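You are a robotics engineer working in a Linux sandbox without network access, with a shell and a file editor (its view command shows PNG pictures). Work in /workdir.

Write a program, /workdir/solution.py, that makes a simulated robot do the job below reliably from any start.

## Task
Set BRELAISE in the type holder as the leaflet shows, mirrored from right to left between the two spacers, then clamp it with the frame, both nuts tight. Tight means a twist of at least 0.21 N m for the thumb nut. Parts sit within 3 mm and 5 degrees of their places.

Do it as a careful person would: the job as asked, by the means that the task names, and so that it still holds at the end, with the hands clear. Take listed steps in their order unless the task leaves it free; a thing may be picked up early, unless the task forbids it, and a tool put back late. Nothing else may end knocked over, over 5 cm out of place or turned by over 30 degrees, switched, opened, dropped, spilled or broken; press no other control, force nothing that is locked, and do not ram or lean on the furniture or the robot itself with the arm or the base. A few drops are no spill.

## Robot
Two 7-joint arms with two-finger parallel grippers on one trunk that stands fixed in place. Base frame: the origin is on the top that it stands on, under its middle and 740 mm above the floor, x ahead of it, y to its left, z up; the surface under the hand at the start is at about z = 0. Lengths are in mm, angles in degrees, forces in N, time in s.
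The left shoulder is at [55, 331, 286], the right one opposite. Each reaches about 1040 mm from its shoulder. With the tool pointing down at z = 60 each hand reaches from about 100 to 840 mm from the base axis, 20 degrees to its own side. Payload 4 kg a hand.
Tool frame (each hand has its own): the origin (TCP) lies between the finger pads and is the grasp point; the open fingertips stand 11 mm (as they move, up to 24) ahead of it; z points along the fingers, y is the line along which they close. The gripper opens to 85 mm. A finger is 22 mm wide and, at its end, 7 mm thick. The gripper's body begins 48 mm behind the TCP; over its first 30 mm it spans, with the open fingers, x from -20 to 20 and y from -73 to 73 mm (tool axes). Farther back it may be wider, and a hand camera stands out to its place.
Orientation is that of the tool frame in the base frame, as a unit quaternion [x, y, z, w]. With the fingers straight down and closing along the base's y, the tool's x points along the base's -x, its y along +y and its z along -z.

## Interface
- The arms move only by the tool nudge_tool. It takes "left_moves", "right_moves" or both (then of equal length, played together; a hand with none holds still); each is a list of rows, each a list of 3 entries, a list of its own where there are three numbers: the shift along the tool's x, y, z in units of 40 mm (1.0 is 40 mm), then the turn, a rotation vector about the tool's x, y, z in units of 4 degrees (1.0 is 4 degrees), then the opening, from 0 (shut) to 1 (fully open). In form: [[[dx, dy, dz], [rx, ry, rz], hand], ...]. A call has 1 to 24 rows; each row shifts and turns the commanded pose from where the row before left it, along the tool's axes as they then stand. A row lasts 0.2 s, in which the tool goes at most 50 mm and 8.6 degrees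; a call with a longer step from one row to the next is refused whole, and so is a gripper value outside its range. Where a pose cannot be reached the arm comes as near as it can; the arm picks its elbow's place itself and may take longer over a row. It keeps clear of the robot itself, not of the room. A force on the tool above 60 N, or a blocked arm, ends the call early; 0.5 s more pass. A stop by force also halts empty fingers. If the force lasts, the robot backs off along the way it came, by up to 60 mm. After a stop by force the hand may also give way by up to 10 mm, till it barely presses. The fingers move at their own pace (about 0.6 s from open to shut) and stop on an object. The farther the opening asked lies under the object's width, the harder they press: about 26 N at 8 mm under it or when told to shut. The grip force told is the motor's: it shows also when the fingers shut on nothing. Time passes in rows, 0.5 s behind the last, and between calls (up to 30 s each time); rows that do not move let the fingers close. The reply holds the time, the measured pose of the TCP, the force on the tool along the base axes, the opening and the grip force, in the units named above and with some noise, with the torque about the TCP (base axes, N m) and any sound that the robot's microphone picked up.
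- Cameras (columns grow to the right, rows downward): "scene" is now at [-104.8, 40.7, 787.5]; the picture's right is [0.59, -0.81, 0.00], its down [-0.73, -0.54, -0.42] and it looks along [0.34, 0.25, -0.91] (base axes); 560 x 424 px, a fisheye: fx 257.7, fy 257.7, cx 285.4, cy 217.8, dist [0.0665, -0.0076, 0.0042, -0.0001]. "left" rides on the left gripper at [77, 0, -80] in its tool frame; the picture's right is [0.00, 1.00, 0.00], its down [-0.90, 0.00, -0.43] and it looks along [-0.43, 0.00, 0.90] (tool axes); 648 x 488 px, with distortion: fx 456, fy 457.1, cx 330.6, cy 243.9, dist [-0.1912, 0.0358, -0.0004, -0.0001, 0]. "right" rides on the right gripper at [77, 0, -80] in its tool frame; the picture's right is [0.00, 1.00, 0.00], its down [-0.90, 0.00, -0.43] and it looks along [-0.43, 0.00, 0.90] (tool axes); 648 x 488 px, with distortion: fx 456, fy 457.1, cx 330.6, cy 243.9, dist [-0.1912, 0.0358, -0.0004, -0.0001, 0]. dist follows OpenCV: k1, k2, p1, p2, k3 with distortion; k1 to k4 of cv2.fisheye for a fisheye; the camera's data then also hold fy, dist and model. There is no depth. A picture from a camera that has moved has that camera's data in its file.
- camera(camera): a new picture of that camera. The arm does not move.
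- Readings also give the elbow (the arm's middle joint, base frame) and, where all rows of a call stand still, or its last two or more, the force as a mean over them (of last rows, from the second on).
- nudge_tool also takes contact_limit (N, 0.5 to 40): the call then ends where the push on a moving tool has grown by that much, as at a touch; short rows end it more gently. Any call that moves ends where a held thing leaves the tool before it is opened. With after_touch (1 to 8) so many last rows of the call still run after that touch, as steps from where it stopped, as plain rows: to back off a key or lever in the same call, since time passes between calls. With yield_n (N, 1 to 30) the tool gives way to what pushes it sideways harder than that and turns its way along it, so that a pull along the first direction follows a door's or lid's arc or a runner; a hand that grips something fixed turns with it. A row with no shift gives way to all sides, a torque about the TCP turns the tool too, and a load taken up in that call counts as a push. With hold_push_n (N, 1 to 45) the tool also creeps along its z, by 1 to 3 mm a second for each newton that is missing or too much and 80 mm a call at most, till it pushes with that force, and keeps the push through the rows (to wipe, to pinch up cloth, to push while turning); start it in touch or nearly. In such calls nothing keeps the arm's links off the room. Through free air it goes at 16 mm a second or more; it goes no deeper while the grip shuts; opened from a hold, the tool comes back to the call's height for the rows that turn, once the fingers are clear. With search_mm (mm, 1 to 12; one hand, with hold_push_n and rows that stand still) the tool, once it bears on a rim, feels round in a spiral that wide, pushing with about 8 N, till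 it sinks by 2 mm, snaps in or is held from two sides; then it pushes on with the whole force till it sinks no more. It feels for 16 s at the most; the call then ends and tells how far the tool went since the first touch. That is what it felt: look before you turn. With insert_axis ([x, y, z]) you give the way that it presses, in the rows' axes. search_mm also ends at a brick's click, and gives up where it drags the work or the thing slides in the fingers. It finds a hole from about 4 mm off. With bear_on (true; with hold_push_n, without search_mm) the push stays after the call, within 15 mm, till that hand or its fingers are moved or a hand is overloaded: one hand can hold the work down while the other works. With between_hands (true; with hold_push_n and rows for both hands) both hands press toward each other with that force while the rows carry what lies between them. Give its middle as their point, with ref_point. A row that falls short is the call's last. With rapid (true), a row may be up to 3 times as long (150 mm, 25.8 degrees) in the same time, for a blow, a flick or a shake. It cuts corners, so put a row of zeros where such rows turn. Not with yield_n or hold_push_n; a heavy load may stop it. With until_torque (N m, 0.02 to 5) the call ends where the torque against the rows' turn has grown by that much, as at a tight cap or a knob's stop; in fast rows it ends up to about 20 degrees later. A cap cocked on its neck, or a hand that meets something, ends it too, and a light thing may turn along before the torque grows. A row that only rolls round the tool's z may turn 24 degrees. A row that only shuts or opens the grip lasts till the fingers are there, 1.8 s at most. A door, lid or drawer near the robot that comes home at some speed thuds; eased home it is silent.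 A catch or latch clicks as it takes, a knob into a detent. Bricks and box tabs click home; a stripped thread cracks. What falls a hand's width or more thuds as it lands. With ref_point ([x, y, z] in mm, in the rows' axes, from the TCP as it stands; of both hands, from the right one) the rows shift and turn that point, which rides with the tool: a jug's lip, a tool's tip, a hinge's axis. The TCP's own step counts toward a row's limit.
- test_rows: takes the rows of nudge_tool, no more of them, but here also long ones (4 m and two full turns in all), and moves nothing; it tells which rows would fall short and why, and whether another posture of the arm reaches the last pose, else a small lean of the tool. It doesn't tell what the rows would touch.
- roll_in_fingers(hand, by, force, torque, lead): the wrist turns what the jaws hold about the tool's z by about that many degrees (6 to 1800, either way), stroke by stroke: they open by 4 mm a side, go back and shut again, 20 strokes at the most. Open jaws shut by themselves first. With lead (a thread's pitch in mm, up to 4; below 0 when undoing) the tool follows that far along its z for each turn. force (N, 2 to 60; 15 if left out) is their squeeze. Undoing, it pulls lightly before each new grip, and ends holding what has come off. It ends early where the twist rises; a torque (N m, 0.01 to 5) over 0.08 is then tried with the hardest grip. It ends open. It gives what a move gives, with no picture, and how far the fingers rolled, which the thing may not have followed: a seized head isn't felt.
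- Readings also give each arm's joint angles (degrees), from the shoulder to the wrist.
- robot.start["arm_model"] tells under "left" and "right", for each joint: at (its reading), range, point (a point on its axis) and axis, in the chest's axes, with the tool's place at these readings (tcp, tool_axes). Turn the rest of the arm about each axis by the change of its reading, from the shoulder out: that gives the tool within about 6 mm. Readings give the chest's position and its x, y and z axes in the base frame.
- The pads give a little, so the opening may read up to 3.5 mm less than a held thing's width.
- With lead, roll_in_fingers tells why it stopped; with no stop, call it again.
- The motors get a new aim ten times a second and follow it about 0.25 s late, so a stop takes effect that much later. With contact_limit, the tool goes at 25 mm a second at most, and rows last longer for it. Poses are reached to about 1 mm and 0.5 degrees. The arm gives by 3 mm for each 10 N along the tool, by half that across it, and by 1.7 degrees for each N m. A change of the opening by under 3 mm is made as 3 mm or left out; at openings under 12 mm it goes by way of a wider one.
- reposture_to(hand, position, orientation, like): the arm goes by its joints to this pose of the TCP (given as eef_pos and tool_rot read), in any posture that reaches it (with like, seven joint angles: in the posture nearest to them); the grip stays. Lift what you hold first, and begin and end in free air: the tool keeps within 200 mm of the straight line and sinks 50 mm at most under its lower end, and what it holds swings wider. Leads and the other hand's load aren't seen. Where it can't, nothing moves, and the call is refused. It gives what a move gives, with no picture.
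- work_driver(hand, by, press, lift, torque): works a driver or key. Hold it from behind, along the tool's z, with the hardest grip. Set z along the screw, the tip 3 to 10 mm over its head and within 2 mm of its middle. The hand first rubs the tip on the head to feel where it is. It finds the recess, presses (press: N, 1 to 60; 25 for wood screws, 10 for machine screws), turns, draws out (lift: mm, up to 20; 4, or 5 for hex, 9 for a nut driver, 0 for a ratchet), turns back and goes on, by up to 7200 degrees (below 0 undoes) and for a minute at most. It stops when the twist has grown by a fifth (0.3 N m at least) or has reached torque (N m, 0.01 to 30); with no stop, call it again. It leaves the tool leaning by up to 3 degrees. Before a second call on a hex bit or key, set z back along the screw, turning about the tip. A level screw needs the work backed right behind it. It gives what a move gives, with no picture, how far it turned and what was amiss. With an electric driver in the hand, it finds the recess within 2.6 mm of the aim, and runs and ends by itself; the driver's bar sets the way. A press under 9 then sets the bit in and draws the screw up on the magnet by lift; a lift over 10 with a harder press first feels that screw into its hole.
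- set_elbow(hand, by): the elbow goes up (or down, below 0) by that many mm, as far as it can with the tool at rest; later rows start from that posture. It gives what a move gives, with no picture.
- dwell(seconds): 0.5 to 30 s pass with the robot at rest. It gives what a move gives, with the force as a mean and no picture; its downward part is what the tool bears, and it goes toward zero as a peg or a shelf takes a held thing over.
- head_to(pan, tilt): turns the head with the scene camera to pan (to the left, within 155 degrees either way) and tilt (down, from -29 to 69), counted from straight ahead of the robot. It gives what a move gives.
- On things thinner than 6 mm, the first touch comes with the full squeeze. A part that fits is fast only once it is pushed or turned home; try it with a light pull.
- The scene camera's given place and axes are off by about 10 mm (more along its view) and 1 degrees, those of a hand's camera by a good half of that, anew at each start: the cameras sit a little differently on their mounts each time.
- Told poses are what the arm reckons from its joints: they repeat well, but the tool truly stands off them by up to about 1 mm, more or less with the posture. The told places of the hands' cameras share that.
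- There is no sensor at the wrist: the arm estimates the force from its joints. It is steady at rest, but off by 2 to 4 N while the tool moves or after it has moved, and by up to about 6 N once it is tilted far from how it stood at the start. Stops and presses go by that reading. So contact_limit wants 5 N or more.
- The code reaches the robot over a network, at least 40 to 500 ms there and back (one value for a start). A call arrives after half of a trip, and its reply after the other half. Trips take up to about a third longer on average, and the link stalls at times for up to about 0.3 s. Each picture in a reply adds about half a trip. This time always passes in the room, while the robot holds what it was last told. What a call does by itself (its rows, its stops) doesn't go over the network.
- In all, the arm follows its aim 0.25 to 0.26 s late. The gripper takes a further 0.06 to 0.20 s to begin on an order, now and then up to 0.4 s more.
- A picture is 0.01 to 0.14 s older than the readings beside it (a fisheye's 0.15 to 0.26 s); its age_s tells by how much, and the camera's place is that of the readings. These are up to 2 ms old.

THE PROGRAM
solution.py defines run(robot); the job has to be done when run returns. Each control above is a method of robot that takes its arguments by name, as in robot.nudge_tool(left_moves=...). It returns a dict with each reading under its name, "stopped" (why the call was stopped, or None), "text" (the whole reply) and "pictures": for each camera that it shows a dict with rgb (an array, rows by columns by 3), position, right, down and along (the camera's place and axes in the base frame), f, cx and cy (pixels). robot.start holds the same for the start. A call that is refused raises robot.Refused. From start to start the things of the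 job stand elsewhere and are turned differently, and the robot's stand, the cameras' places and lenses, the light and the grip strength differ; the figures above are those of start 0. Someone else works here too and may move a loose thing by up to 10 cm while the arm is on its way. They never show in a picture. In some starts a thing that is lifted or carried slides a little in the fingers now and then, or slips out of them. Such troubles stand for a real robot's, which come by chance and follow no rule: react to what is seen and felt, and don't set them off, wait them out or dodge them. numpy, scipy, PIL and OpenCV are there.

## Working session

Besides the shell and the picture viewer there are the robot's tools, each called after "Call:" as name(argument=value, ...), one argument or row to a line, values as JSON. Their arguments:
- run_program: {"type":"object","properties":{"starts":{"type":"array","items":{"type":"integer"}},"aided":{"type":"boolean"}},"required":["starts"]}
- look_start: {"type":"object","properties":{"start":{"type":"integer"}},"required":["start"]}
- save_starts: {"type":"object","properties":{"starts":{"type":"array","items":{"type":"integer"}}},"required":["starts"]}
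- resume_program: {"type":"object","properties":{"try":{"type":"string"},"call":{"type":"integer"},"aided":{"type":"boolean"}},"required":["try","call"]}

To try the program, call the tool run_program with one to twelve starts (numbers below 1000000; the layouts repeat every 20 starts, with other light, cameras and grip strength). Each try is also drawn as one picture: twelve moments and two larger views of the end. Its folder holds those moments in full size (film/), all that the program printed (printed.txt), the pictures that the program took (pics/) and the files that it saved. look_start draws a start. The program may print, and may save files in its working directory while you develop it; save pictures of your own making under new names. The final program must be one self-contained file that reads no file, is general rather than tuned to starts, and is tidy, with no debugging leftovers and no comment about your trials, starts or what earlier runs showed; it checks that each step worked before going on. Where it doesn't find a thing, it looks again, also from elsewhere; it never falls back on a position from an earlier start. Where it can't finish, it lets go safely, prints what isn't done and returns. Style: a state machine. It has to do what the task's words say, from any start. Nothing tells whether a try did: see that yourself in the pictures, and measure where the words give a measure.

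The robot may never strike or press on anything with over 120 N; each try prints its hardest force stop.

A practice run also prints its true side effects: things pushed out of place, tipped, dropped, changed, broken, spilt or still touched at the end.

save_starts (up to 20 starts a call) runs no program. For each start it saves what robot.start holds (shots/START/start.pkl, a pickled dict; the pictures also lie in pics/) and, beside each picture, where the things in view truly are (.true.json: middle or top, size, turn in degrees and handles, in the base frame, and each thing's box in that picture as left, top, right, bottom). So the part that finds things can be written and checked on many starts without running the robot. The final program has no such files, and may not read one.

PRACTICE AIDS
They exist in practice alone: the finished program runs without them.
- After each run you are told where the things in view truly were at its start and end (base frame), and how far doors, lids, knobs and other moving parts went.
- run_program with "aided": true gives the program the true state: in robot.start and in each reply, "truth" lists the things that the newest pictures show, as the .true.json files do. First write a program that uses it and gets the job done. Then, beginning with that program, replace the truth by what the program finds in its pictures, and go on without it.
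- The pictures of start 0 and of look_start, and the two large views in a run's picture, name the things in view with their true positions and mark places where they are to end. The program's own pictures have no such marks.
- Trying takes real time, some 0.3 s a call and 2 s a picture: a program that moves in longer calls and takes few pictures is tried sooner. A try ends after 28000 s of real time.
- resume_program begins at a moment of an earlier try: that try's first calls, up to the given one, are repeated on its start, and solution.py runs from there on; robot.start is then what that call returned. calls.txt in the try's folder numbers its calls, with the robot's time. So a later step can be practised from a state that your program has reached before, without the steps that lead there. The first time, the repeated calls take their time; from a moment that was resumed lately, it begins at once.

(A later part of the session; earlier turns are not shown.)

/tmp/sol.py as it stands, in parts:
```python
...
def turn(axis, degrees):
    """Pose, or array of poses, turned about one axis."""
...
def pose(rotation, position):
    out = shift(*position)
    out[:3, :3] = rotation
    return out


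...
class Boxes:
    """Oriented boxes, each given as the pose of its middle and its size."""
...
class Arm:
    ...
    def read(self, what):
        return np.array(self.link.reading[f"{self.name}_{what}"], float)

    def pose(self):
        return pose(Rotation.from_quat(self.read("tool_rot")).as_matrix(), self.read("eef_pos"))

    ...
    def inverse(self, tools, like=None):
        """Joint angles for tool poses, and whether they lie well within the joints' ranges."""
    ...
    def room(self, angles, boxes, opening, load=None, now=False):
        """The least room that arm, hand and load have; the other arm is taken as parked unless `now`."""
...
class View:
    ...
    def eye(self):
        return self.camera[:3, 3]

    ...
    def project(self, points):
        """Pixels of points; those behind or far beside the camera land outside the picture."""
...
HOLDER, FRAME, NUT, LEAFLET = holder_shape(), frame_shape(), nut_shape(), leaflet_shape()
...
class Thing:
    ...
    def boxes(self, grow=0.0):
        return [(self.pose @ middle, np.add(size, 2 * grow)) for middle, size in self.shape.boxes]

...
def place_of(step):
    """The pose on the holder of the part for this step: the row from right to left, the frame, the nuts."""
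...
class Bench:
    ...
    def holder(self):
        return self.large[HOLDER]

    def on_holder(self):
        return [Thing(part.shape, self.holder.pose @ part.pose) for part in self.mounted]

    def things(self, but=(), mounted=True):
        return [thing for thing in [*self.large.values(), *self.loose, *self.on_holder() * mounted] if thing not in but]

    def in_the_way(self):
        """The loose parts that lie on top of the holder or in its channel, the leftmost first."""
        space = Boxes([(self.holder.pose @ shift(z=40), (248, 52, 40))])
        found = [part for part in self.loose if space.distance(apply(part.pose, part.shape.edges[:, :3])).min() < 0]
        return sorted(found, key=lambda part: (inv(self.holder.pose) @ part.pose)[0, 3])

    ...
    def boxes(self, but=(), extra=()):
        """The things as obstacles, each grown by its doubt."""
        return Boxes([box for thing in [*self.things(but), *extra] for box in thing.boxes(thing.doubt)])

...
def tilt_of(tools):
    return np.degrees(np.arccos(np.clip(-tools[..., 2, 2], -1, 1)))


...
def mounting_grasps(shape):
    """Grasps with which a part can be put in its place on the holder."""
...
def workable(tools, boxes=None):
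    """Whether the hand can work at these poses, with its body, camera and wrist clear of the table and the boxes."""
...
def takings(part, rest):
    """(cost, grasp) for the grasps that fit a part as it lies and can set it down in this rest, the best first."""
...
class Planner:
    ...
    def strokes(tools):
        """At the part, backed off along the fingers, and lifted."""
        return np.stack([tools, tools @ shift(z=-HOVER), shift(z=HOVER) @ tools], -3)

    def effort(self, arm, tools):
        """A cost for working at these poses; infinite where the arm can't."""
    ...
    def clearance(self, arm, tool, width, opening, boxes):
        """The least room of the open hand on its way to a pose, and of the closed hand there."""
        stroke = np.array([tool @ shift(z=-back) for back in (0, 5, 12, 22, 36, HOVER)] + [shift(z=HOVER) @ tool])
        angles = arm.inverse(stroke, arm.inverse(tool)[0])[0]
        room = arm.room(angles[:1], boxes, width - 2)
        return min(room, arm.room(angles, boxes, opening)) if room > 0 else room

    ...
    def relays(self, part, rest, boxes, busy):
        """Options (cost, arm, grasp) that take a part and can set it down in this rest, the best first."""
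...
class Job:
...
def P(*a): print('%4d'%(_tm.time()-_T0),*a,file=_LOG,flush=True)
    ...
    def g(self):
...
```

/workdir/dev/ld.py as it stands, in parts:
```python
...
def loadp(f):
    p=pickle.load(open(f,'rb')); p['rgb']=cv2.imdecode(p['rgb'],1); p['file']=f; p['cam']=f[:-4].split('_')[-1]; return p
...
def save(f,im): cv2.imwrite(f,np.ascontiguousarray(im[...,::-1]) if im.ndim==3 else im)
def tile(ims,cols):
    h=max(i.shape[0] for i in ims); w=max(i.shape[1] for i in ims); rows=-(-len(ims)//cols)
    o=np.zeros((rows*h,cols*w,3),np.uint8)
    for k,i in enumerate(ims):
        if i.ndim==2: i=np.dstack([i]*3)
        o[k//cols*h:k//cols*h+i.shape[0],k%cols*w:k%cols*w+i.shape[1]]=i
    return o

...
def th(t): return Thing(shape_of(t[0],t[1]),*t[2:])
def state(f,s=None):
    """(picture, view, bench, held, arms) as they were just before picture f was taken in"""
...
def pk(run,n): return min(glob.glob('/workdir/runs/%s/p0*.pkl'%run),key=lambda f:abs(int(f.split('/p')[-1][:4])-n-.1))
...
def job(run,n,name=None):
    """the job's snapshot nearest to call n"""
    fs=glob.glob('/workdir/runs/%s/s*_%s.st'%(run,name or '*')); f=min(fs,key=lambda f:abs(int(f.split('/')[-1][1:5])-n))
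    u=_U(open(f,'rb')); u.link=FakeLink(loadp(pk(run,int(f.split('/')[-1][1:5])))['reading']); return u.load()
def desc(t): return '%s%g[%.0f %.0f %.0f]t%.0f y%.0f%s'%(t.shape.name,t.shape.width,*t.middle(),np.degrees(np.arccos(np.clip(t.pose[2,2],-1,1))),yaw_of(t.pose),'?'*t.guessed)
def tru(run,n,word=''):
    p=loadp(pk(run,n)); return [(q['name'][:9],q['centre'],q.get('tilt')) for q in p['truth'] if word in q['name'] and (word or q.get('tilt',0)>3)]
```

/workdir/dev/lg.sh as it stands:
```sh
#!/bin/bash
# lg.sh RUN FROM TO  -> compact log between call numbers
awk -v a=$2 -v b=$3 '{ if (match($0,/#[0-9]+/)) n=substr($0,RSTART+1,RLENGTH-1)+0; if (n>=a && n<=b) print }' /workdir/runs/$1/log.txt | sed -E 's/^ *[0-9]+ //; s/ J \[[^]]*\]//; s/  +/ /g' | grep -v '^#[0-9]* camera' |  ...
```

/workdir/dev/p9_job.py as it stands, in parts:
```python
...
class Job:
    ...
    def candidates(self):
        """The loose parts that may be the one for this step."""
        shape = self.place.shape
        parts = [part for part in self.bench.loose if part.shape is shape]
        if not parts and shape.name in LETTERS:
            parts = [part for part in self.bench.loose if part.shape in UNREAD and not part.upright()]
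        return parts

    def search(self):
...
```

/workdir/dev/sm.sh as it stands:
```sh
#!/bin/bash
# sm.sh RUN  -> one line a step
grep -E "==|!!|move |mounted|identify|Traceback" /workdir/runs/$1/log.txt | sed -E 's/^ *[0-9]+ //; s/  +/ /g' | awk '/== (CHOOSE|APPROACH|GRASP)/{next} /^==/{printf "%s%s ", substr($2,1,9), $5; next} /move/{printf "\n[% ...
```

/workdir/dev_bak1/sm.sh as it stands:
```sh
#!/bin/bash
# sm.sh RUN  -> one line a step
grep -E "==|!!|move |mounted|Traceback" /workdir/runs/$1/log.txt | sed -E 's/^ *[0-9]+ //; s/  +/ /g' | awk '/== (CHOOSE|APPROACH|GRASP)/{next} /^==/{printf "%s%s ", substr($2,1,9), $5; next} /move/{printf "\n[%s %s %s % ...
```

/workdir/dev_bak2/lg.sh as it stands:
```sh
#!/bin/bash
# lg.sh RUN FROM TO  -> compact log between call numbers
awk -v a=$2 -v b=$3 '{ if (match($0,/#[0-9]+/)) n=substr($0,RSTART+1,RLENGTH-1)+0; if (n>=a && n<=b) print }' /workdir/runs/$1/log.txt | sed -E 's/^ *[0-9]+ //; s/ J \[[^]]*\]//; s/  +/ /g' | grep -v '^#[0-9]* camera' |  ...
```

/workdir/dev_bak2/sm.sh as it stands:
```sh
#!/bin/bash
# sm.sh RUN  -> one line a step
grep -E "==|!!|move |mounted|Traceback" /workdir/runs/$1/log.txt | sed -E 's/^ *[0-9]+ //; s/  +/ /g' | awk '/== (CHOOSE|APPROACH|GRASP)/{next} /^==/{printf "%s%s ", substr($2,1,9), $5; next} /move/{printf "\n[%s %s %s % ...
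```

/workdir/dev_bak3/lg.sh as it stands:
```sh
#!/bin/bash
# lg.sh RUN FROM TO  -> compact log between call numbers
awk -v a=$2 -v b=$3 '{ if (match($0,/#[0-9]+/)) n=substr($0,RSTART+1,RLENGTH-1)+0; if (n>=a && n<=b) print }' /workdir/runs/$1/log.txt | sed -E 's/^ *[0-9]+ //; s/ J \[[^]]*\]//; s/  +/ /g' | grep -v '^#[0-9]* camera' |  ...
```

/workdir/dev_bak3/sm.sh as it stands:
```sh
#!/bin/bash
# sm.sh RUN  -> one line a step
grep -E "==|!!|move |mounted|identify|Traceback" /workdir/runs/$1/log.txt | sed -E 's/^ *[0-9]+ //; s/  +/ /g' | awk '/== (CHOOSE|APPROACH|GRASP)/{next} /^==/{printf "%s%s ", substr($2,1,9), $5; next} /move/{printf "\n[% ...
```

Call:
run_program(
  starts=[0,3,4,8,10,12,14,16,18,19],
  aided=true,
)

```text
start 0: the program ran to its end; ended at 478 s after 202 calls; force stops 0; side effects: none; picture: runs/018_start0/film.png
truly, at the start (base frame, mm): type holder middle [225.0, 228.0, 22.0], turned -94.0 degrees; letter b block middle [232.0, 535.0, 16.0], turned 32.0 degrees; letter e block middle [301.0, 462.0, 16.0], turned -90.0 degrees; letter l block middle [1.0, 401.0, 12.0], turned 125.0 degrees; letter a block middle [301.0, 554.0, 16.0], turned -90.0 degrees; letter i block middle [181.0, 600.0, 12.0], turned -93.0 degrees; letter s block middle [131.0, 546.0, 12.0], turned 164.0 degrees; letter e block middle [301.0, 416.0, 16.0], turned -90.0 degrees; blank spacer middle [186.0, 456.0, 14.0], turned -99.0 degrees; clamp frame middle [190.0, -82.0, 19.0], turned -94.0 degrees; thumb nut middle [264.0, 19.0, 12.0], turned 53.0 degrees; thumb nut middle [261.0, -98.0, 12.0], turned -94.0 degrees; foil type leaflet middle [482.0, -101.0, 133.0], turned -97.0 degrees; face cloth middle [246.0, 716.0, 18.0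], its own corners [[344.0, 804.0, 16.0], [155.0, 805.0, 7.0], [146.0, 653.0, 7.0], [344.0, 626.0, 11.0]], 39% lying open; face cloth tray middle [245.0, 715.0, 20.0], turned -90.0 degrees; letter t block middle [179.0, 508.0, 16.0], turned -90.0 degrees
truly, at the end (base frame, mm): type holder middle [225.0, 228.0, 22.0], turned -94.0 degrees; letter b block middle [181.0, 170.0, 28.0], turned -94.0 degrees; letter r block middle [183.0, 188.0, 28.0], turned -94.0 degrees; letter e block middle [301.0, 462.0, 16.0], turned -90.0 degrees; letter l block middle [1.0, 401.0, 12.0], turned 125.0 degrees; letter a block middle [301.0, 554.0, 16.0], turned -90.0 degrees; letter i block middle [181.0, 600.0, 12.0], turned -93.0 degrees; letter e block middle [184.0, 206.0, 28.0], turned -94.0 degrees; blank spacer middle [180.0, 154.0, 26.0], turned 86.0 degrees; blank spacer middle [179.0, 416.0, 14.0], turned -90.0 degrees; clamp frame middle [190.0, -82.0, 19.0], turned -94.0 degrees; thumb nut middle [264.0, 19.0, 12.0], turned 53.0 degrees; thumb nut middle [261.0, -98.0, 12.0], turned -94.0 degrees; face cloth middle [246.0, 716.0, 18.0], its own corners [[344.0, 804.0, 16.0], [155.0, 805.0, 7.0], [146.0, 653.0, 7.0], [344.0, 626.0, 11.0]], 39% lying open; face cloth tray middle [245.0, 715.0, 20.0], turned -90.0 degrees; letter t block middle [179.0, 508.0, 16.0], turned -90.0 degrees
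CHOOSE: no hand can take the letter L where it lies
CHOOSE: no hand can take the letter L where it lies
CHOOSE: no hand can take the letter L where it lies
CHOOSE: no hand can take the letter L where it lies
CHOOSE: no hand can take the letter L where it lies
CHOOSE: no hand can take the letter L where it lies
CHOOSE: no hand can take the letter L where it lies
CHOOSE: no hand can take the letter L where it lies
CHOOSE: no hand can take the letter L where it lies
CHOOSE: no hand can take the letter L where it lies
CHOOSE: no hand can take the letter L where it lies
CHOOSE: no hand can take the letter L where it lies
CHOOSE: no hand can take the letter L where it lies
Not done: the letter L isn't mounted
Not done: the letter A isn't mounted
Not done: the letter I isn't mounted
Not done: the letter S isn't mounted
Not done: the letter E isn't mounted
Not done: the spacer isn't mounted
Not done: the frame isn't mounted
Not done: the nut isn't mounted
Not done: the nut isn't mounted

start 3: the program ran to its end; ended at 1805 s after 608 calls; force stops 0; side effects: none; picture: runs/018_start3/film.png
truly, at the start (base frame, mm): type holder middle [234.0, 25.0, 22.0], turned -90.0 degrees; letter b block middle [288.0, 314.0, 16.0], turned -89.0 degrees; letter r block middle [229.0, 221.0, 16.0], turned -89.0 degrees; letter e block middle [267.0, 174.0, 12.0], turned 81.0 degrees; letter l block middle [227.0, 313.0, 16.0], turned -89.0 degrees; letter a block middle [287.0, 360.0, 16.0], turned -89.0 degrees; letter i block middle [226.0, 359.0, 16.0], turned -89.0 degrees; letter s block middle [165.0, 357.0, 16.0], turned -89.0 degrees; letter e block middle [290.0, 222.0, 16.0], turned -89.0 degrees; blank spacer middle [167.0, 265.0, 14.0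], turned -89.0 degrees; blank spacer middle [168.0, 219.0, 14.0], turned -89.0 degrees; clamp frame middle [192.0, -267.0, 19.0], turned -90.0 degrees; thumb nut middle [263.0, -197.0, 12.0], turned -90.0 degrees; thumb nut middle [263.0, -277.0, 12.0], turned -90.0 degrees; face cloth middle [246.0, 516.0, 18.0], its own corners [[344.0, 604.0, 16.0], [155.0, 605.0, 7.0], [146.0, 453.0, 7.0], [344.0, 426.0, 11.0]], 39% lying open; face cloth tray middle [245.0, 515.0, 20.0], turned -90.0 degrees
truly, at the end (base frame, mm): type holder middle [234.0, 25.0, 22.0], turned -90.0 degrees; letter r block middle [195.0, -17.0, 28.0], turned -90.0 degrees; letter a block middle [195.0, 36.0, 28.0], turned -90.0 degrees; letter s block middle [195.0, 67.0, 28.0], turned -90.0 degrees; letter e block middle [195.0, 1.0, 28.0], turned -90.0 degrees; clamp frame middle [195.0, 25.0, 29.0], turned -90.0 degrees; thumb nut middle [195.0, 131.0, 39.0], turned 41.0 degrees; thumb nut middle [195.0, -81.0, 39.0], turned -66.0 degrees; face cloth middle [246.0, 516.0, 18.0], its own corners [[344.0, 604.0, 16.0], [155.0, 605.0, 7.0], [146.0, 453.0, 7.0], [344.0, 426.0, 11.0]], 39% lying open; face cloth tray middle [245.0, 515.0, 20.0], turned -90.0 degrees
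SET_BLOCK: the right hand was stopped: injected drop
SET_BLOCK: the right hand was stopped: injected drop
SET_BLOCK: the right hand was stopped: injected drop
SET_BLOCK: the right hand was stopped: injected drop
LAY_FRAME: the left hand was stopped: injected drop
START_NUT: the left hand was stopped: injected drop

start 4: the program ran to its end; ended at 1946 s after 688 calls; force stops 0; side effects: none; picture: runs/018_start4/film.png
truly, at the start (base frame, mm): type holder middle [221.0, -134.0, 22.0], turned -96.0 degrees; letter b block middle [301.0, 158.0, 16.0], turned -90.0 degrees; letter r block middle [240.0, 66.0, 16.0], turned -90.0 degrees; letter e block middle [301.0, 112.0, 16.0], turned -90.0 degrees; letter l block middle [117.0, 245.0, 8.0], turned -36.0 degrees; letter a block middle [293.0, 204.0, 16.0], turned -135.0 degrees; letter i block middle [240.0, 204.0, 16.0], turned -90.0 degrees; letter s block middle [179.0, 204.0, 16.0], turned -90.0 degrees; letter e block middle [301.0, 66.0, 16.0], turned -90.0 degrees; blank spacer middle [192.0, 114.0, 14.0], turned 25.0 degrees; blank spacer middle [179.0, 66.0, 14.0], turned -90.0 degrees; clamp frame middle [192.0, -417.0, 19.0], turned -90.0 degrees; thumb nut middle [263.0, -347.0, 12.0], turned -90.0 degrees; thumb nut middle [263.0, -427.0, 12.0], turned -90.0 degrees; foil type leaflet middle [456.0, -514.0, 133.0], turned -88.0 degrees; letter p block middle [240.0, 112.0, 16.0], turned -90.0 degrees
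truly, at the end (base frame, mm): 
SET_BLOCK: the letter E doesn't seat
START_NUT: the left hand was stopped: injected drop
START_NUT: the left hand was stopped: injected drop
START_NUT: the left hand was stopped: injected drop
GRASP: the left hand was stopped: stopped in row 5 (left hand): the held thing left the tool; the commanded pose is now the measured one
START_NUT: the left hand was stopped: injected drop
CHOOSE: no hand can take the nut where it lies
CHOOSE: no hand can take the nut where it lies
CHOOSE: no hand can take the nut where it lies
CHOOSE: no hand can take the nut where it lies
CHOOSE: no hand can take the nut where it lies
CHOOSE: no hand can take the nut where it lies
CHOOSE: no hand can take the nut where it lies
CHOOSE: no hand can take the nut where it lies
CHOOSE: no hand can take the nut where it lies
Not done: the nut isn't mounted

start 8: the program ran to its end; ended at 1951 s after 594 calls; force stops 0; side effects: none; picture: runs/018_start8/film.png
truly, at the start (base frame, mm): type holder middle [169.0, -84.0, 22.0], turned 92.0 degrees; letter b block middle [150.0, 73.0, 12.0], turned 94.0 degrees; letter r block middle [279.0, 202.0, 16.0], turned -1.0 degrees; letter e block middle [237.0, 208.0, 16.0], turned 78.0 degrees; letter l block middle [247.0, 255.0, 16.0], turned -45.0 degrees; letter a block middle [180.0, 249.0, 16.0], turned -24.0 degrees; letter i block middle [131.0, 254.0, 12.0], turned 166.0 degrees; letter s block middle [177.0, 298.0, 12.0], turned 92.0 degrees; letter e block middle [275.0, 113.0, 16.0], turned 94.0 degrees; blank spacer middle [179.0, 162.0, 14.0], turned -90.0 degrees; blank spacer middle [179.0, 116.0, 14.0], turned -90.0 degrees; clamp frame middle [192.0, -367.0, 19.0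], turned -90.0 degrees; thumb nut middle [263.0, -297.0, 12.0], turned -90.0 degrees; thumb nut middle [263.0, -377.0, 12.0], turned -90.0 degrees; letter p block middle [240.0, 162.0, 16.0], turned -90.0 degrees; brass type tray middle [240.0, 185.0, 6.0], turned -90.0 degrees
truly, at the end (base frame, mm): type holder middle [169.0, -84.0, 22.0], turned 92.0 degrees; letter b block middle [206.0, -23.0, 28.0], turned 92.0 degrees; letter r block middle [207.0, -41.0, 28.0], turned 92.0 degrees; letter e block middle [210.0, -142.0, 28.0], turned 92.0 degrees; letter l block middle [208.0, -75.0, 28.0], turned 92.0 degrees; letter a block middle [208.0, -94.0, 28.0], turned 92.0 degrees; letter i block middle [209.0, -110.0, 28.0], turned 92.0 degrees; letter s block middle [209.0, -125.0, 28.0], turned -88.0 degrees; letter e block middle [208.0, -59.0, 28.0], turned 92.0 degrees; blank spacer middle [206.0, -7.0, 26.0], turned -88.0 degrees; blank spacer middle [211.0, -158.0, 26.0], turned -88.0 degrees; clamp frame middle [208.0, -84.0, 29.0], turned -88.0 degrees; thumb nut middle [205.0, 23.0, 39.0], turned 89.0 degrees; thumb nut middle [211.0, -189.0, 39.0], turned 20.0 degrees; face cloth middle [246.0, 416.0, 18.0], its own corners [[344.0, 504.0, 16.0], [155.0, 505.0, 7.0], [146.0, 353.0, 7.0], [344.0, 326.0, 11.0]], 39% lying open; face cloth tray middle [245.0, 415.0, 20.0], turned -90.0 degrees
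SET_BLOCK: the right hand was stopped: injected drop
SET_BLOCK: the right hand was stopped: injected drop
SET_BLOCK: the right hand was stopped: injected drop
LAY_FRAME: the left hand was stopped: injected drop

start 10: the program ran to its end; ended at 463 s after 212 calls; force stops 0; side effects: none; picture: runs/018_start10/film.png
truly, at the start (base frame, mm): type holder middle [271.0, -160.0, 22.0], turned -91.0 degrees; letter b block middle [301.0, 108.0, 16.0], turned -90.0 degrees; letter r block middle [240.0, 16.0, 16.0], turned -90.0 degrees; letter e block middle [301.0, 62.0, 16.0], turned -90.0 degrees; letter l block middle [232.0, 161.0, 16.0], turned 20.0 degrees; letter a block middle [301.0, 154.0, 16.0], turned -90.0 degrees; letter i block middle [138.0, 195.0, 12.0], turned 111.0 degrees; letter s block middle [229.0, 108.0, 16.0], turned 35.0 degrees; letter e block middle [301.0, 16.0, 16.0], turned -90.0 degrees; blank spacer middle [165.0, 68.0, 14.0], turned 43.0 degrees; blank spacer middle [179.0, 16.0, 14.0], turned -90.0 degrees; clamp frame middle [192.0, -467.0, 19.0], turned -90.0 degrees; thumb nut middle [264.0, -381.0, 12.0], turned -17.0 degrees; thumb nut middle [263.0, -477.0, 12.0], turned -90.0 degrees; foil type leaflet middle [497.0, -446.0, 133.0], turned -81.0 degrees; letter p block middle [240.0, 62.0, 16.0], turned -90.0 degrees
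truly, at the end (base frame, mm): type holder middle [271.0, -160.0, 22.0], turned -91.0 degrees; letter b block middle [231.0, -220.0, 28.0], turned -91.0 degrees; letter r block middle [231.0, -201.0, 28.0], turned -91.0 degrees; letter e block middle [301.0, 62.0, 16.0], turned -90.0 degrees; letter l block middle [232.0, 161.0, 16.0], turned 20.0 degrees; letter a block middle [301.0, 154.0, 16.0], turned -90.0 degrees; letter i block middle [138.0, 195.0, 12.0], turned 111.0 degrees; letter s block middle [229.0, 108.0, 16.0], turned 35.0 degrees; letter e block middle [228.0, -182.0, 33.0], turned -90.0 degrees; blank spacer middle [165.0, 68.0, 14.0], turned 43.0 degrees; blank spacer middle [231.0, -236.0, 26.0], turned -91.0 degrees; clamp frame middle [192.0, -467.0, 19.0], turned -90.0 degrees; thumb nut middle [264.0, -381.0, 12.0], turned -17.0 degrees; thumb nut middle [263.0, -477.0, 12.0], turned -90.0 degrees; type clamp tray middle [220.0, -467.0, 8.0], turned -90.0 degrees
SET_BLOCK: the left hand was stopped: injected drop
SET_BLOCK: the left hand was stopped: injected drop
CHOOSE: no hand can take the block where it lies
CHOOSE: no hand can take the block where it lies
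CHOOSE: no hand can take the block where it lies
CHOOSE: no hand can take the block where it lies
CHOOSE: no hand can take the block where it lies
CHOOSE: no hand can take the block where it lies
CHOOSE: no hand can take the block where it lies
CHOOSE: no hand can take the block where it lies
CHOOSE: no hand can take the block where it lies
CHOOSE: no hand can take the block where it lies
CHOOSE: no hand can take the block where it lies
CHOOSE: no hand can take the block where it lies
Not done: the letter E isn't mounted
Not done: the letter L isn't mounted
Not done: the letter A isn't mounted
Not done: the letter I isn't mounted
Not done: the letter S isn't mounted
Not done: the letter E isn't mounted
Not done: the spacer isn't mounted
Not done: the frame isn't mounted
Not done: the nut isn't mounted
Not done: the nut isn't mounted

start 12: the program ran to its end; ended at 2185 s after 636 calls; force stops 0; side effects: none; picture: runs/018_start12/film.png
truly, at the start (base frame, mm): type holder middle [223.0, 126.0, 22.0], turned 98.0 degrees; letter b block middle [300.0, 406.0, 16.0], turned -94.0 degrees; letter r block middle [233.0, 318.0, 16.0], turned -94.0 degrees; letter e block middle [297.0, 361.0, 16.0], turned -94.0 degrees; letter l block middle [239.0, 410.0, 16.0], turned -94.0 degrees; letter a block middle [302.0, 452.0, 16.0], turned -94.0 degrees; letter i block middle [241.0, 456.0, 16.0], turned -94.0 degrees; letter e block middle [294.0, 315.0, 16.0], turned -94.0 degrees; blank spacer middle [175.0, 368.0, 14.0], turned -94.0 degrees; blank spacer middle [172.0, 322.0, 14.0], turned -94.0 degrees; clamp frame middle [192.0, -167.0, 19.0], turned -90.0 degrees; thumb nut middle [263.0, -97.0, 12.0], turned -90.0 degrees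; thumb nut middle [263.0, -177.0, 12.0], turned -90.0 degrees; letter p block middle [236.0, 364.0, 16.0], turned -94.0 degrees; foil type leaflet middle [507.0, -195.0, 133.0], turned -104.0 degrees; brass type tray middle [237.0, 387.0, 6.0], turned -94.0 degrees
truly, at the end (base frame, mm): type holder middle [223.0, 126.0, 22.0], turned 98.0 degrees; letter r block middle [256.0, 174.0, 28.0], turned 98.0 degrees; letter e block middle [269.0, 73.0, 28.0], turned 98.0 degrees; letter l block middle [261.0, 140.0, 28.0], turned 98.0 degrees; letter a block middle [263.0, 121.0, 28.0], turned 98.0 degrees; letter i block middle [265.0, 105.0, 28.0], turned 98.0 degrees; letter s block middle [267.0, 90.0, 28.0], turned -82.0 degrees; letter e block middle [258.0, 156.0, 28.0], turned 98.0 degrees; blank spacer middle [272.0, 58.0, 26.0], turned -82.0 degrees; clamp frame middle [261.0, 132.0, 29.0], turned -82.0 degrees; thumb nut middle [247.0, 237.0, 40.0], turned 167.0 degrees; thumb nut middle [276.0, 27.0, 39.0], turned -77.0 degrees; face cloth middle [246.0, 616.0, 18.0], its own corners [[344.0, 704.0, 16.0], [155.0, 705.0, 7.0], [146.0, 553.0, 7.0], [344.0, 526.0, 11.0]], 39% lying open; face cloth tray middle [245.0, 615.0, 20.0], turned -90.0 degrees; letter t block middle [178.0, 414.0, 16.0], turned -94.0 degrees; brass type tray middle [237.0, 387.0, 6.0], turned -94.0 degrees
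SET_BLOCK: the left hand was stopped: injected drop
START_NUT: the right hand was stopped: injected drop
START_NUT: the left hand was stopped: injected drop

start 14: the program ran to its end; ended at 1836 s after 683 calls; force stops 0; side effects: none; picture: runs/018_start14/film.png
truly, at the start (base frame, mm): type holder middle [231.0, -168.0, 22.0], turned -85.0 degrees; letter b block middle [297.0, 122.0, 16.0], turned -87.0 degrees; letter r block middle [240.0, 28.0, 16.0], turned -87.0 degrees; letter e block middle [299.0, 76.0, 16.0], turned -87.0 degrees; letter l block middle [236.0, 120.0, 16.0], turned -87.0 degrees; letter a block middle [294.0, 168.0, 16.0], turned -87.0 degrees; letter i block middle [225.0, 149.0, 16.0], turned -69.0 degrees; letter s block middle [173.0, 163.0, 16.0], turned -87.0 degrees; letter e block middle [301.0, 30.0, 16.0], turned -87.0 degrees; blank spacer middle [177.0, 71.0, 14.0], turned -87.0 degrees; blank spacer middle [188.0, 34.0, 14.0], turned -135.0 degrees; clamp frame middle [192.0, -467.0, 19.0], turned -90.0 degrees; thumb nut middle [263.0, -397.0, 12.0], turned -90.0 degrees; thumb nut middle [263.0, -477.0, 12.0], turned -90.0 degrees; foil type leaflet middle [418.0, -527.0, 133.0], turned -88.0 degrees; letter p block middle [238.0, 74.0, 16.0], turned -87.0 degrees
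truly, at the end (base frame, mm): type holder middle [231.0, -168.0, 22.0], turned -85.0 degrees; letter b block middle [197.0, -232.0, 28.0], turned -85.0 degrees; letter r block middle [196.0, -213.0, 28.0], turned -85.0 degrees; letter e block middle [194.0, -195.0, 28.0], turned -85.0 degrees; letter l block middle [193.0, -179.0, 28.0], turned -85.0 degrees; letter a block middle [191.0, -160.0, 28.0], turned -85.0 degrees; letter i block middle [189.0, -144.0, 28.0], turned -85.0 degrees; letter s block middle [188.0, -129.0, 28.0], turned -85.0 degrees; letter e block middle [186.0, -112.0, 28.0], turned -85.0 degrees; blank spacer middle [199.0, -247.0, 26.0], turned -85.0 degrees; blank spacer middle [185.0, -96.0, 26.0], turned -85.0 degrees; clamp frame middle [192.0, -170.0, 29.0], turned 95.0 degrees; thumb nut middle [201.0, -277.0, 40.0], turned 18.0 degrees; thumb nut middle [183.0, -65.0, 40.0], turned -89.0 degrees; type clamp tray middle [220.0, -467.0, 8.0], turned -90.0 degrees; foil type leaflet middle [418.0, -527.0, 133.0], turned -88.0 degrees
SET_BLOCK: the left hand was stopped: injected drop
SET_BLOCK: the left hand was stopped: injected drop
SET_BLOCK: the right hand was stopped: injected drop
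SET_BLOCK: the right hand was stopped: injected drop
GRASP: the left hand was stopped: stopped in row 5 (left hand): the held thing left the tool; the commanded pose is now the measured one
START_NUT: the left hand was stopped: injected drop
START_NUT: the left hand was stopped: injected drop
TIGHTEN: no hand can turn the nut
TIGHTEN: no hand can turn the nut
TIGHTEN: no hand can turn the nut
TIGHTEN: no hand can turn the nut
TIGHTEN: no hand can turn the nut
TIGHTEN: no hand can turn the nut
TIGHTEN: no hand can turn the nut
TIGHTEN: no hand can turn the nut
TIGHTEN: no hand can turn the nut
TIGHTEN: no hand can turn the nut
TIGHTEN: no hand can turn the nut
TIGHTEN: no hand can turn the nut
TIGHTEN: no hand can turn the nut
Not done: a nut isn't tight
Not done: a nut isn't tight

start 16: the program ran to its end; ended at 3089 s after 1047 calls; force stops 0; side effects: none; picture: runs/018_start16/film.png
truly, at the start (base frame, mm): type holder middle [279.0, -184.0, 22.0], turned -89.0 degrees; letter b block middle [315.0, 105.0, 16.0], turned 120.0 degrees; letter r block middle [304.0, 18.0, 16.0], turned -78.0 degrees; letter e block middle [354.0, 75.0, 16.0], turned -78.0 degrees; letter l block middle [182.0, 187.0, 12.0], turned 145.0 degrees; letter a block middle [183.0, -16.0, 12.0], turned 164.0 degrees; letter i block middle [276.0, 152.0, 16.0], turned -78.0 degrees; letter s block middle [216.0, 140.0, 16.0], turned -78.0 degrees; letter e block middle [364.0, 30.0, 16.0], turned -78.0 degrees; blank spacer middle [235.0, 50.0, 14.0], turned -78.0 degrees; blank spacer middle [250.0, -9.0, 14.0], turned 121.0 degrees; clamp frame middle [242.0, -467.0, 19.0], turned -90.0 degrees; thumb nut middle [319.0, -403.0, 12.0], turned 131.0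 degrees; thumb nut middle [313.0, -477.0, 12.0], turned -90.0 degrees; foil type leaflet middle [515.0, -481.0, 133.0], turned -95.0 degrees; letter p block middle [295.0, 63.0, 16.0], turned -78.0 degrees
truly, at the end (base frame, mm): type holder middle [279.0, -184.0, 22.0], turned -89.0 degrees; letter b block middle [241.0, -245.0, 28.0], turned -89.0 degrees; letter r block middle [241.0, -226.0, 28.0], turned -89.0 degrees; letter e block middle [241.0, -208.0, 28.0], turned -89.0 degrees; letter l block middle [241.0, -192.0, 28.0], turned -89.0 degrees; letter a block middle [240.0, -173.0, 28.0], turned -89.0 degrees; letter i block middle [240.0, -157.0, 28.0], turned -89.0 degrees; letter s block middle [240.0, -142.0, 28.0], turned -89.0 degrees; letter e block middle [240.0, -125.0, 28.0], turned -89.0 degrees; blank spacer middle [239.0, -109.0, 26.0], turned -89.0 degrees; blank spacer middle [241.0, -261.0, 26.0], turned 91.0 degrees; clamp frame middle [240.0, -184.0, 29.0], turned 91.0 degrees; thumb nut middle [259.0, -93.0, 40.0], turned -96.0 degrees; thumb nut middle [241.0, -290.0, 40.0], turned 9.0 degrees; type clamp tray middle [270.0, -467.0, 8.0], turned -90.0 degrees
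SET_BLOCK: the left hand was stopped: injected drop
SET_BLOCK: the left hand was stopped: injected drop
START_NUT: the left hand was stopped: injected drop
GRASP: the left hand was stopped: stopped in row 5 (left hand): the held thing left the tool; the commanded pose is now the measured one
START_NUT: the right hand was stopped: injected drop
Not done: the nut isn't mounted

start 18: the program ran to its end; ended at 1698 s after 574 calls; force stops 0; side effects: none; picture: runs/018_start18/film.png
truly, at the start (base frame, mm): type holder middle [228.0, -127.0, 22.0], turned -95.0 degrees; letter b block middle [303.0, 175.0, 16.0], turned -90.0 degrees; letter r block middle [213.0, 90.0, 16.0], turned 34.0 degrees; letter e block middle [303.0, 129.0, 16.0], turned -90.0 degrees; letter l block middle [242.0, 176.0, 16.0], turned -90.0 degrees; letter a block middle [303.0, 221.0, 16.0], turned -90.0 degrees; letter i block middle [222.0, 228.0, 16.0], turned 179.0 degrees; letter s block middle [259.0, 234.0, 16.0], turned -104.0 degrees; letter e block middle [303.0, 83.0, 16.0], turned -90.0 degrees; blank spacer middle [181.0, 130.0, 14.0], turned -90.0 degrees; blank spacer middle [166.0, 97.0, 14.0], turned 85.0 degrees; clamp frame middle [192.0, -417.0, 19.0], turned -90.0 degrees; thumb nut middle [253.0, -305.0, 12.0], turned -33.0 degrees; thumb nut middle [263.0, -427.0, 12.0], turned -90.0 degrees; foil type leaflet middle [534.0, -398.0, 133.0], turned -90.0 degrees; letter p block middle [242.0, 130.0, 16.0], turned -90.0 degrees
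truly, at the end (base frame, mm): type holder middle [228.0, -127.0, 22.0], turned -95.0 degrees; letter b block middle [184.0, -184.0, 28.0], turned -95.0 degrees; letter r block middle [186.0, -166.0, 28.0], turned -95.0 degrees; letter l block middle [189.0, -131.0, 28.0], turned -95.0 degrees; letter a block middle [190.0, -113.0, 28.0], turned -95.0 degrees; letter i block middle [191.0, -97.0, 28.0], turned 85.0 degrees; letter s block middle [193.0, -82.0, 28.0], turned -95.0 degrees; letter e block middle [187.0, -148.0, 28.0], turned -95.0 degrees; blank spacer middle [183.0, -200.0, 26.0], turned -95.0 degrees; clamp frame middle [189.0, -123.0, 29.0], turned 85.0 degrees; thumb nut middle [198.0, -18.0, 39.0], turned -99.0 degrees; thumb nut middle [180.0, -230.0, 40.0], turned 42.0 degrees; type clamp tray middle [220.0, -417.0, 8.0], turned -90.0 degrees
GRASP: the left hand was stopped: stopped in row 5 (left hand): the held thing left the tool; the commanded pose is now the measured one
SET_BLOCK: the left hand was stopped: injected drop
START_NUT: the right hand was stopped: injected drop

start 19: the program ran to its end; ended at 1463 s after 495 calls; force stops 0; side effects: none; picture: runs/018_start19/film.png
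truly, at the start (base frame, mm): type holder middle [219.0, 23.0, 22.0], turned -92.0 degrees; letter b block middle [301.0, 308.0, 16.0], turned -90.0 degrees; letter r block middle [240.0, 216.0, 16.0], turned -90.0 degrees; letter e block middle [280.0, 258.0, 16.0], turned -160.0 degrees; letter l block middle [240.0, 308.0, 16.0], turned -90.0 degrees; letter a block middle [301.0, 354.0, 16.0], turned -90.0 degrees; letter s block middle [179.0, 354.0, 16.0], turned -90.0 degrees; letter e block middle [301.0, 216.0, 16.0], turned -90.0 degrees; blank spacer middle [179.0, 262.0, 14.0], turned -90.0 degrees; blank spacer middle [179.0, 216.0, 14.0], turned -90.0 degrees; clamp frame middle [192.0, -267.0, 19.0], turned -90.0 degrees; thumb nut middle [270.0, -162.0, 12.0], turned -79.0 degrees; thumb nut middle [263.0, -277.0, 12.0], turned -90.0 degrees; face cloth middle [246.0, 516.0, 18.0], its own corners [[344.0, 604.0, 16.0], [155.0, 605.0, 7.0], [146.0, 453.0, 7.0], [344.0, 426.0, 11.0]], 39% lying open; face cloth tray middle [245.0, 515.0, 20.0], turned -90.0 degrees; foil type leaflet middle [487.0, -287.0, 133.0], turned -108.0 degrees
truly, at the end (base frame, mm): type holder middle [219.0, 23.0, 22.0], turned -92.0 degrees; letter b block middle [178.0, -36.0, 28.0], turned -92.0 degrees; letter r block middle [179.0, -18.0, 28.0], turned -92.0 degrees; letter e block middle [182.0, 83.0, 28.0], turned -92.0 degrees; letter l block middle [180.0, 16.0, 28.0], turned -92.0 degrees; letter a block middle [180.0, 35.0, 28.0], turned -92.0 degrees; letter s block middle [182.0, 66.0, 28.0], turned -92.0 degrees; clamp frame middle [180.0, 23.0, 29.0], turned -92.0 degrees; thumb nut middle [176.0, -82.0, 39.0], turned 18.0 degrees; thumb nut middle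 [184.0, 130.0, 39.0], turned -160.0 degrees; face cloth middle [246.0, 516.0, 18.0], its own corners [[344.0, 604.0, 16.0], [155.0, 605.0, 7.0], [146.0, 453.0, 7.0], [344.0, 426.0, 11.0]], 39% lying open; face cloth tray middle [245.0, 515.0, 20.0], turned -90.0 degrees
START_NUT: the right hand was stopped: stopped in row 11 (right hand): the held thing left the tool; the commanded pose is now the measured one
```

```bash
cd /workdir/dev; grep -h TWIST ../runs/018_*/log.txt | cut -c1-150; python - <<'E'
from t_plan import *
import re
def first(run,txt):
    L=open('../runs/%s/log.txt'%run).read(); i=L.index(txt); return int(re.findall(r'== \w+ step \d+ @(\d+)',L[:i])[-1])
for run,txt,st in (('018_start0','no hand can','choose'),('018_start4','no hand can','choose'),('018_start10','no hand can','choose'),('018_start14','no hand can','tighten')):
    n=first(run,txt); j=job(run,n,st); print(run,n,j.step,[desc(t) for t in j.bench.in_the_way()],[desc(t) for t in j.candidates()] if j.step<13 else [desc(t) for t in j.bench.loose],tru(run,n,'nut') if j.step>9 else tru(run,n))
E
```

```text
3409 TWIST 0.1:0.23 0.4:0.24 1.2:0.18 1.4:0.29 1.8:0.20 2.7:0.22 3.0:0.17 3.4:0.08 4.1:0.15 4.6:0.16 5.2:0.05 5.6:0.11
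3477 TWIST 0.3:0.21 0.6:0.12 1.0:0.13 1.7:0.02 2.1:0.10 2.7:0.10 3.2:0.11 3.7:0.14 4.3:0.09 4.7:0.04 5.1:0.06 5.7:0.04
2847 TWIST 0.3:0.16 0.6:0.16 1.0:0.14 1.3:0.17 1.8:0.18 2.4:0.10 3.0:0.07 3.5:0.13 4.0:0.07 4.6:0.01 5.1:0.01 5.7:-0.10
2902 TWIST -0.0:-0.01 0.6:-0.06 1.0:0.02 1.5:0.03 1.8:0.01 2.4:-0.08 2.9:-0.10 3.2:-0.01 4.0:-0.06 4.3:0.03 4.6:-0.05 5.4:0.03
2325 TWIST 0.3:0.10 0.6:0.05 1.0:0.04 1.5:0.12 2.4:0.20 2.8:0.12 3.1:0.11 3.6:0.12 4.2:0.01 4.7:0.14 5.2:0.13 5.8:0.06
2403 TWIST 0.4:0.29 0.9:0.21 1.3:0.16 1.9:0.45 2.5:0.26 2.7:0.18 3.4:0.20 3.7:0.34 4.7:0.11 4.9:0.32 5.5:0.40 5.8:0.29
2877 TWIST 0.7:0.11 1.1:0.05 1.6:0.04 2.2:0.08 2.6:0.07 3.0:0.16 3.4:0.08 3.7:0.17 4.2:0.28 4.9:0.26 5.1:0.25 5.9:0.28
2935 TWIST 0.4:0.19 0.7:0.27 1.2:0.35 1.7:0.34 2.0:0.42 2.8:0.33 3.1:0.35 3.7:0.33 4.1:0.50 4.7:0.53 5.3:0.55 5.5:0.27
2885 TWIST 0.1:0.17 0.6:0.18 0.8:0.18 1.3:0.15 2.0:0.27 2.2:0.14 3.0:0.22 3.4:0.21 3.9:0.32 4.3:0.38 4.7:0.33 5.4:0.19
2953 TWIST 0.6:0.31 0.8:0.19 1.5:0.35 2.2:0.34 2.4:0.16 3.1:0.35 3.4:0.27 4.0:0.40 4.4:0.11 5.0:0.34 5.4:0.15 6.1:0.28
018_start0 162 4 [] ['L16[-0 401 12]t0 y125'] []
018_start4 661 12 [] ['nut0[243 -109 2]t0 y-105'] []
018_start10 176 3 ['block17[228 -183 33]t27 y90'] ['E17[301 60 15]t0 y-91'] [('letter e ', [228.0, -182.0, 33.0], 27)]
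018_start14 644 13 [] ['P18[238 73 15]t0 y-86', 'T20[176 115 15]t0 y-87'] [('thumb nut', [201.0, -277.0, 40.0], 0), ('thumb nut', [183.0, -65.0, 40.0], 180)]
```

```bash
cd /workdir/dev; python - <<'E'
from ld import *
import re
for run in ('018_start3','018_start19','018_start8'):
    L=open('../runs/%s/log.txt'%run).read(); i=L.index('== START_NUT'); out=[]
    for line in L[i:].split('\n'):
        m=re.search(r'#(\d+) (camera|t\d+ roll)',line)
        if not m: continue
        if m.group(2)=='camera':
            p=loadp(pk(run,int(m.group(1)))); q=[t for t in p['truth'] if 'nut' in t['name'] and t['centre'][2]>35]
            if run=='018_start3' and not out: print(p['truth'][0])
            s=' '.join('y%d:z%d/%s'%(t['centre'][1],t['centre'][2],[v for k,v in t.items() if k in('yaw','turn','turned')]) for t in q)
            if not out or s!=out[-1]: out.append(s)
        else: out.append('ROLL('+re.sub(r'.* w ','',line)[:0]+' '.join(re.findall(r'[-\d.]+ (?:degrees|N m)',line.split('STOP')[-1])[:3])+')')
    print(run,' | '.join(out[-14:]))
E
grep " roll " ../runs/018_start19/log.txt | tail -3 | cut -c1-700
```

```text
{'name': 'type holder', 'centre': [234.0, 25.0, 22.0], 'size': [250.0, 158.0, 44.0], 'yaw': -90.0, 'tilt': 0, 'foot_top_z': [0.0, 44.0]}
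018_start3 y-81:z40/[-64.0] | y130:z75/[123.0] y-81:z40/[-64.0] | y130:z54/[122.0] y-81:z40/[-64.0] | ROLL() | y131:z44/[51.0] y-81:z40/[-64.0] | ROLL() | y131:z42/[-143.0] y-81:z40/[-64.0] | ROLL() | y131:z40/[78.0] y-81:z39/[-64.0] | ROLL() | y131:z39/[46.0] y-81:z39/[-64.0] | ROLL() | y131:z39/[42.0] y-81:z39/[-64.0] | ROLL()
018_start19 y-82:z40/[33.0] | y-82:z40/[33.0] y131:z74/[-29.0] | y-82:z40/[33.0] y129:z54/[-29.0] | ROLL() | y-82:z40/[33.0] y130:z45/[-100.0] | ROLL() | y-82:z40/[33.0] y130:z42/[68.0] | ROLL() | y-82:z40/[33.0] y130:z40/[-124.0] | ROLL() | y-82:z40/[33.0] y130:z39/[-158.0] | ROLL() | y-82:z40/[33.0] y130:z39/[-159.0] | ROLL()
018_start8 y23:z40/[95.0] | y23:z40/[95.0] y-190:z74/[92.0] | y23:z40/[95.0] y-189:z54/[91.0] | ROLL() | y23:z40/[95.0] y-189:z44/[21.0] | ROLL() | y23:z40/[95.0] y-189:z42/[98.0] | ROLL() | y23:z40/[95.0] y-189:z40/[40.0] | ROLL() | y23:z40/[95.0] y-189:z40/[28.0] | ROLL() | y23:z40/[95.0] y-189:z40/[22.0] | ROLL()
2155 #438 t1345 roll r 0 {'by': 1440, 'force': 15, 'torque': 0.4, 'lead': 1.0} [184.8, 130.0, 62.0] F [1.3, -0.7, -1.0] w 42.5 J [68, 40, -8, 98, 8, 41, 76] STOP the twist at the wrist rose to the torque asked for ['fingers rolled: 41.0', 'strokes: 2', 'stopped: the twist at the wrist rose to the torque asked for']
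2201 #445 t1367 roll r 0 {'by': 1440, 'force': 15, 'torque': 0.4, 'lead': 1.0} [185.0, 129.6, 61.7] F [1.4, 0.6, 0.3] w 42.5 J [73, 39, 0, 99, 0, 41, 51] STOP the twist at the wrist rose to the torque asked for ['fingers rolled: 15.0', 'strokes: 2', 'stopped: the twist at the wrist rose to the torque asked for']
2255 #452 t1394 roll r 0 {'by': 1440, 'force': 15, 'torque': 0.4, 'lead': 1.0} [176.0, -81.3, 62.3] F [-0.5, 1.1, 0.5] w 41.3 J [62, 24, -2, 136, 3, 19, 52] STOP the twist at the wrist rose to the torque asked for ['fingers rolled: 68.0', 'strokes: 2', 'stopped: the twist at the wrist rose to the torque asked for']
```

```bash
cd /workdir/dev; python - <<'E'
from t_plan import *
j=job('018_start0',162,'choose'); P=j.planner; t=j.candidates()[0]; bx=j.bench.boxes(but=[t])
tk=takings(t,np.eye(4)); tools=t.pose@[g.tool for _,g in tk]
for arm in P.arms:
    an,fits=arm.inverse(P.strokes(tools)); ok=fits.all(1); e=P.effort(arm,tools)
    print(arm.name,len(tk),'fits',ok.sum(),'effort',np.isfinite(e).sum(),'workable',(np.isfinite(e)&workable(tools,bx)).sum())
    ks=np.flatnonzero(ok); cl=np.array([P.clearance(arm,tools[k],tk[k][1].width,tk[k][1].width+6,bx) for k in ks[:1500]])
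    for k in ks[np.argsort(-cl)[:3]]: print('  ',an[k,0].round(),tilt_of(tools[k]).round(),e[k],cl.max(),(cl>0).sum())
op=P.relays(t,np.eye(4),bx,j.hands.arm); print([(a.name[0],round(c),round(P.clearance(a,t.pose@g.tool,g.width,g.width+6,bx))) for c,a,g in op[::30]])
j=job('018_start14',644,'tighten'); P=j.planner; print(j.nuts)
for arm in P.arms:
  for ps in (j.bench.on_holder()[12].pose,j.bench.holder.pose@place_of(12).pose):
    tools=ps@turn(Z,range(0,360,15))@mounting_grasps(NUT)[0].tool; an=arm.inverse(P.strokes(tools))[0]
    bx=Boxes([b for th in j.bench.things() for b in th.boxes() if th.shape is not NUT])
    print(arm.name,an[0,:,[1,3,5]].round().ravel(),np.isfinite(P.effort(arm,tools)).sum(),np.round([arm.room(a,bx,37) for a in an[:,0]]).astype(int))
E
./sm.sh 018_start14 200 | tail -3 | cut -c1-330
```

```text
left 996 fits 27 effort 27 workable 27
   [127.  41.   0. 137.   2.  38.   0.] 36.0 25.314786806374332 15.209838708834983 27
   [127.  47.   0. 129.   1.  48.   0.] 45.0 26.98525259564982 15.209838708834983 27
   [127.  41.   0. 137.   2.  37.   0.] 36.0 25.532216711682924 15.209838708834983 27
right 996 fits 417 effort 395 workable 395
   [103.  68.   0.  43. -19.  63.  75.] 18.0 10.804274919352629 -15.29733004555829 0
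   [ 103.   68.    0.   43.  -19.   63. -105.] 18.0 10.804274919352629 -15.29733004555829 0
   [103.  69.   0.  43. -19.  63.  75.] 18.0 10.804274919352629 -15.29733004555829 0
[('r', 32, -74), ('r', 47, -28), ('r', 55, -99), ('r', 61, -98), ('r', 68, -94), ('r', 74, -96), ('r', 80, -97), ('r', 90, -49), ('r', 99, -46), ('r', 105, -90)]
{11: 1, 12: 2}
left [ 35.  29.  29. 112. 109. 109.  33.  42.  42.] 21 [ 3  3  3  1 -1 -1 -1 -1 -1  1  3  3  3  3  3  1 -1 -1 -1 -1 -1  1  3  3]
left [ 35.  28.  28. 112. 109. 109.  34.  43.  43.] 21 [8 8 7 4 3 3 3 3 3 4 7 8 8 8 7 4 3 3 3 3 3 4 7 8]
right [ 26.  17.  17. 134. 130. 130.  20.  32.  32.] 21 [ 3  3  3  1 -1 -1 -1 -1 -1  1  3  3  3  3  3  1 -1 -1 -1 -1 -1  1  3  3]
right [ 25.  16.  16. 134. 130. 130.  21.  33.  33.] 21 [8 8 7 4 3 3 3 3 3 4 7 8 8 8 7 4 3 3 3 3 3 4 7 8]
[l nut [380.,-100. M t0c1] SEARCH@601 SEARCH@603 STUDY@603  identify 1 [386. -98. 0.] -> None TRUE [('thumb nu', [380.0, -100.0, 8.0], 180)] 2s SEARCH@609 STUDY@612  identify 1 [ 368. -104. 0.] -> Non
[l nut [380.59,-100.51 M t0c1] START_NUT@632 CHECK@643 {nut [-0.3 0.9 -4.4 -0. -0. 0. ]} TIGHTEN@644 !! no hand can turn the nut RECOVER@644 TIGHTEN@647 !! no hand can turn the nut RECOVER@647 TIGHTEN
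```

```bash
cd /workdir/dev; ./lg.sh 018_start14 636 644 130 | grep -E "^#" ; ./lg.sh 018_start19 400 432 130 | grep -B4 "432" | head -5; python - <<'E'
from ld import *
ims=[]
for run,n in (('018_start14',628),('018_start14',637),('018_start14',644),('018_start19',412)):
    p,v,b,h,A=state(pk(run,n)); T=[q for q in p['truth'] if 'nut' in q['name']]
    print(p['file'][-15:],[(q['centre'],q['tilt'],q['size']) for q in T])
    for q in T[::-1][:1] if n==412 else [min(T,key=lambda q:-q['tilt'])]:
        x,y=v.project(np.array(q['centre'])).astype(int); x=np.clip(x,70,578); y=np.clip(y,70,418)
        im=np.uint8(255*(v.rgb[y-70:y+70,x-70:x+70]/255.)**.55); ims.append(cv2.resize(im,None,fx=2.2,fy=2.2,interpolation=cv2.INTER_CUBIC))
save('/tmp/a.png',tile(ims,4))
E
```

```text
#637 t1734 nudge l 1 [182.1, -65.6, 77.0] F [0.8, 0.5, 4.2] w 27.3 
#638 t1735 nudge l 1 [183.0, -65.5, 77.0] F [0.6, 0.5, 4.1] w 27.3 
#639 t1736 nudge l 3 [182.9, -65.6, 71.2] F [1.8, -0.2, 3.2] w 27.3 
#640 t1737 nudge l 2 [182.8, -65.6, 67.2] F [0.8, -0.9, 2.7] w 27.3 
#641 t1761 roll l 0 {'by': 432, 'force': 15, 'torque': 0.4, 'lead': 1.0} [182.5, -66.0, 67.6] F [-0.2, -2.4, 1.3] w 15.6 STOP the 
#642 t1762 nudge l 3 [182.5, -66.0, 67.6] F [-0.2, -1.7, 1.1] w 17.6 
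#643 t1764 nudge l 4 [182.9, -65.6, 122.7] F [-0.3, -0.1, 1.1] w 17.6 
 miss [-0.28 -0.7 0.14 0.11 0.18 0.07] aim-pose [ 0.22 0.49 -0.18]
#410 t1113 nudge r 1 [185.0, 128.7, 77.5] F [0.2, -0.1, 0.8] w 28.1 
 miss [ 0.08 0.41 -0.06 -0.3 -0.06 -0.29] aim-pose [-0.29 -0.13 -0.08]
#411 t1114 nudge r 3 [184.3, 129.7, 73.1] F [1.0, 0.1, 5.5] w 28.1 
#412 t1148 roll r 0 {'by': 432, 'force': 15, 'torque': 0.4, 'lead': 1.0} [184.4, 130.3, 67.8] F [1.1, -1.0, 0.8] w 41.7 ['fingers 
/p0628_left.pkl [([201.0, -277.0, 40.0], 0, [28.0, 28.0, 15.0]), ([380.0, -100.0, 8.0], 180, [28.0, 28.0, 15.0])]
/p0636_left.pkl [([201.0, -277.0, 40.0], 0, [28.0, 28.0, 15.0]), ([182.0, -65.0, 60.0], 179, [28.0, 28.0, 15.0])]
/p0644_left.pkl [([201.0, -277.0, 40.0], 0, [28.0, 28.0, 15.0]), ([183.0, -65.0, 40.0], 180, [28.0, 28.0, 15.0])]
p0415_right.pkl [([176.0, -82.0, 40.0], 0, [28.0, 28.0, 15.0]), ([184.0, 130.0, 45.0], 0, [28.0, 28.0, 15.0])]
```

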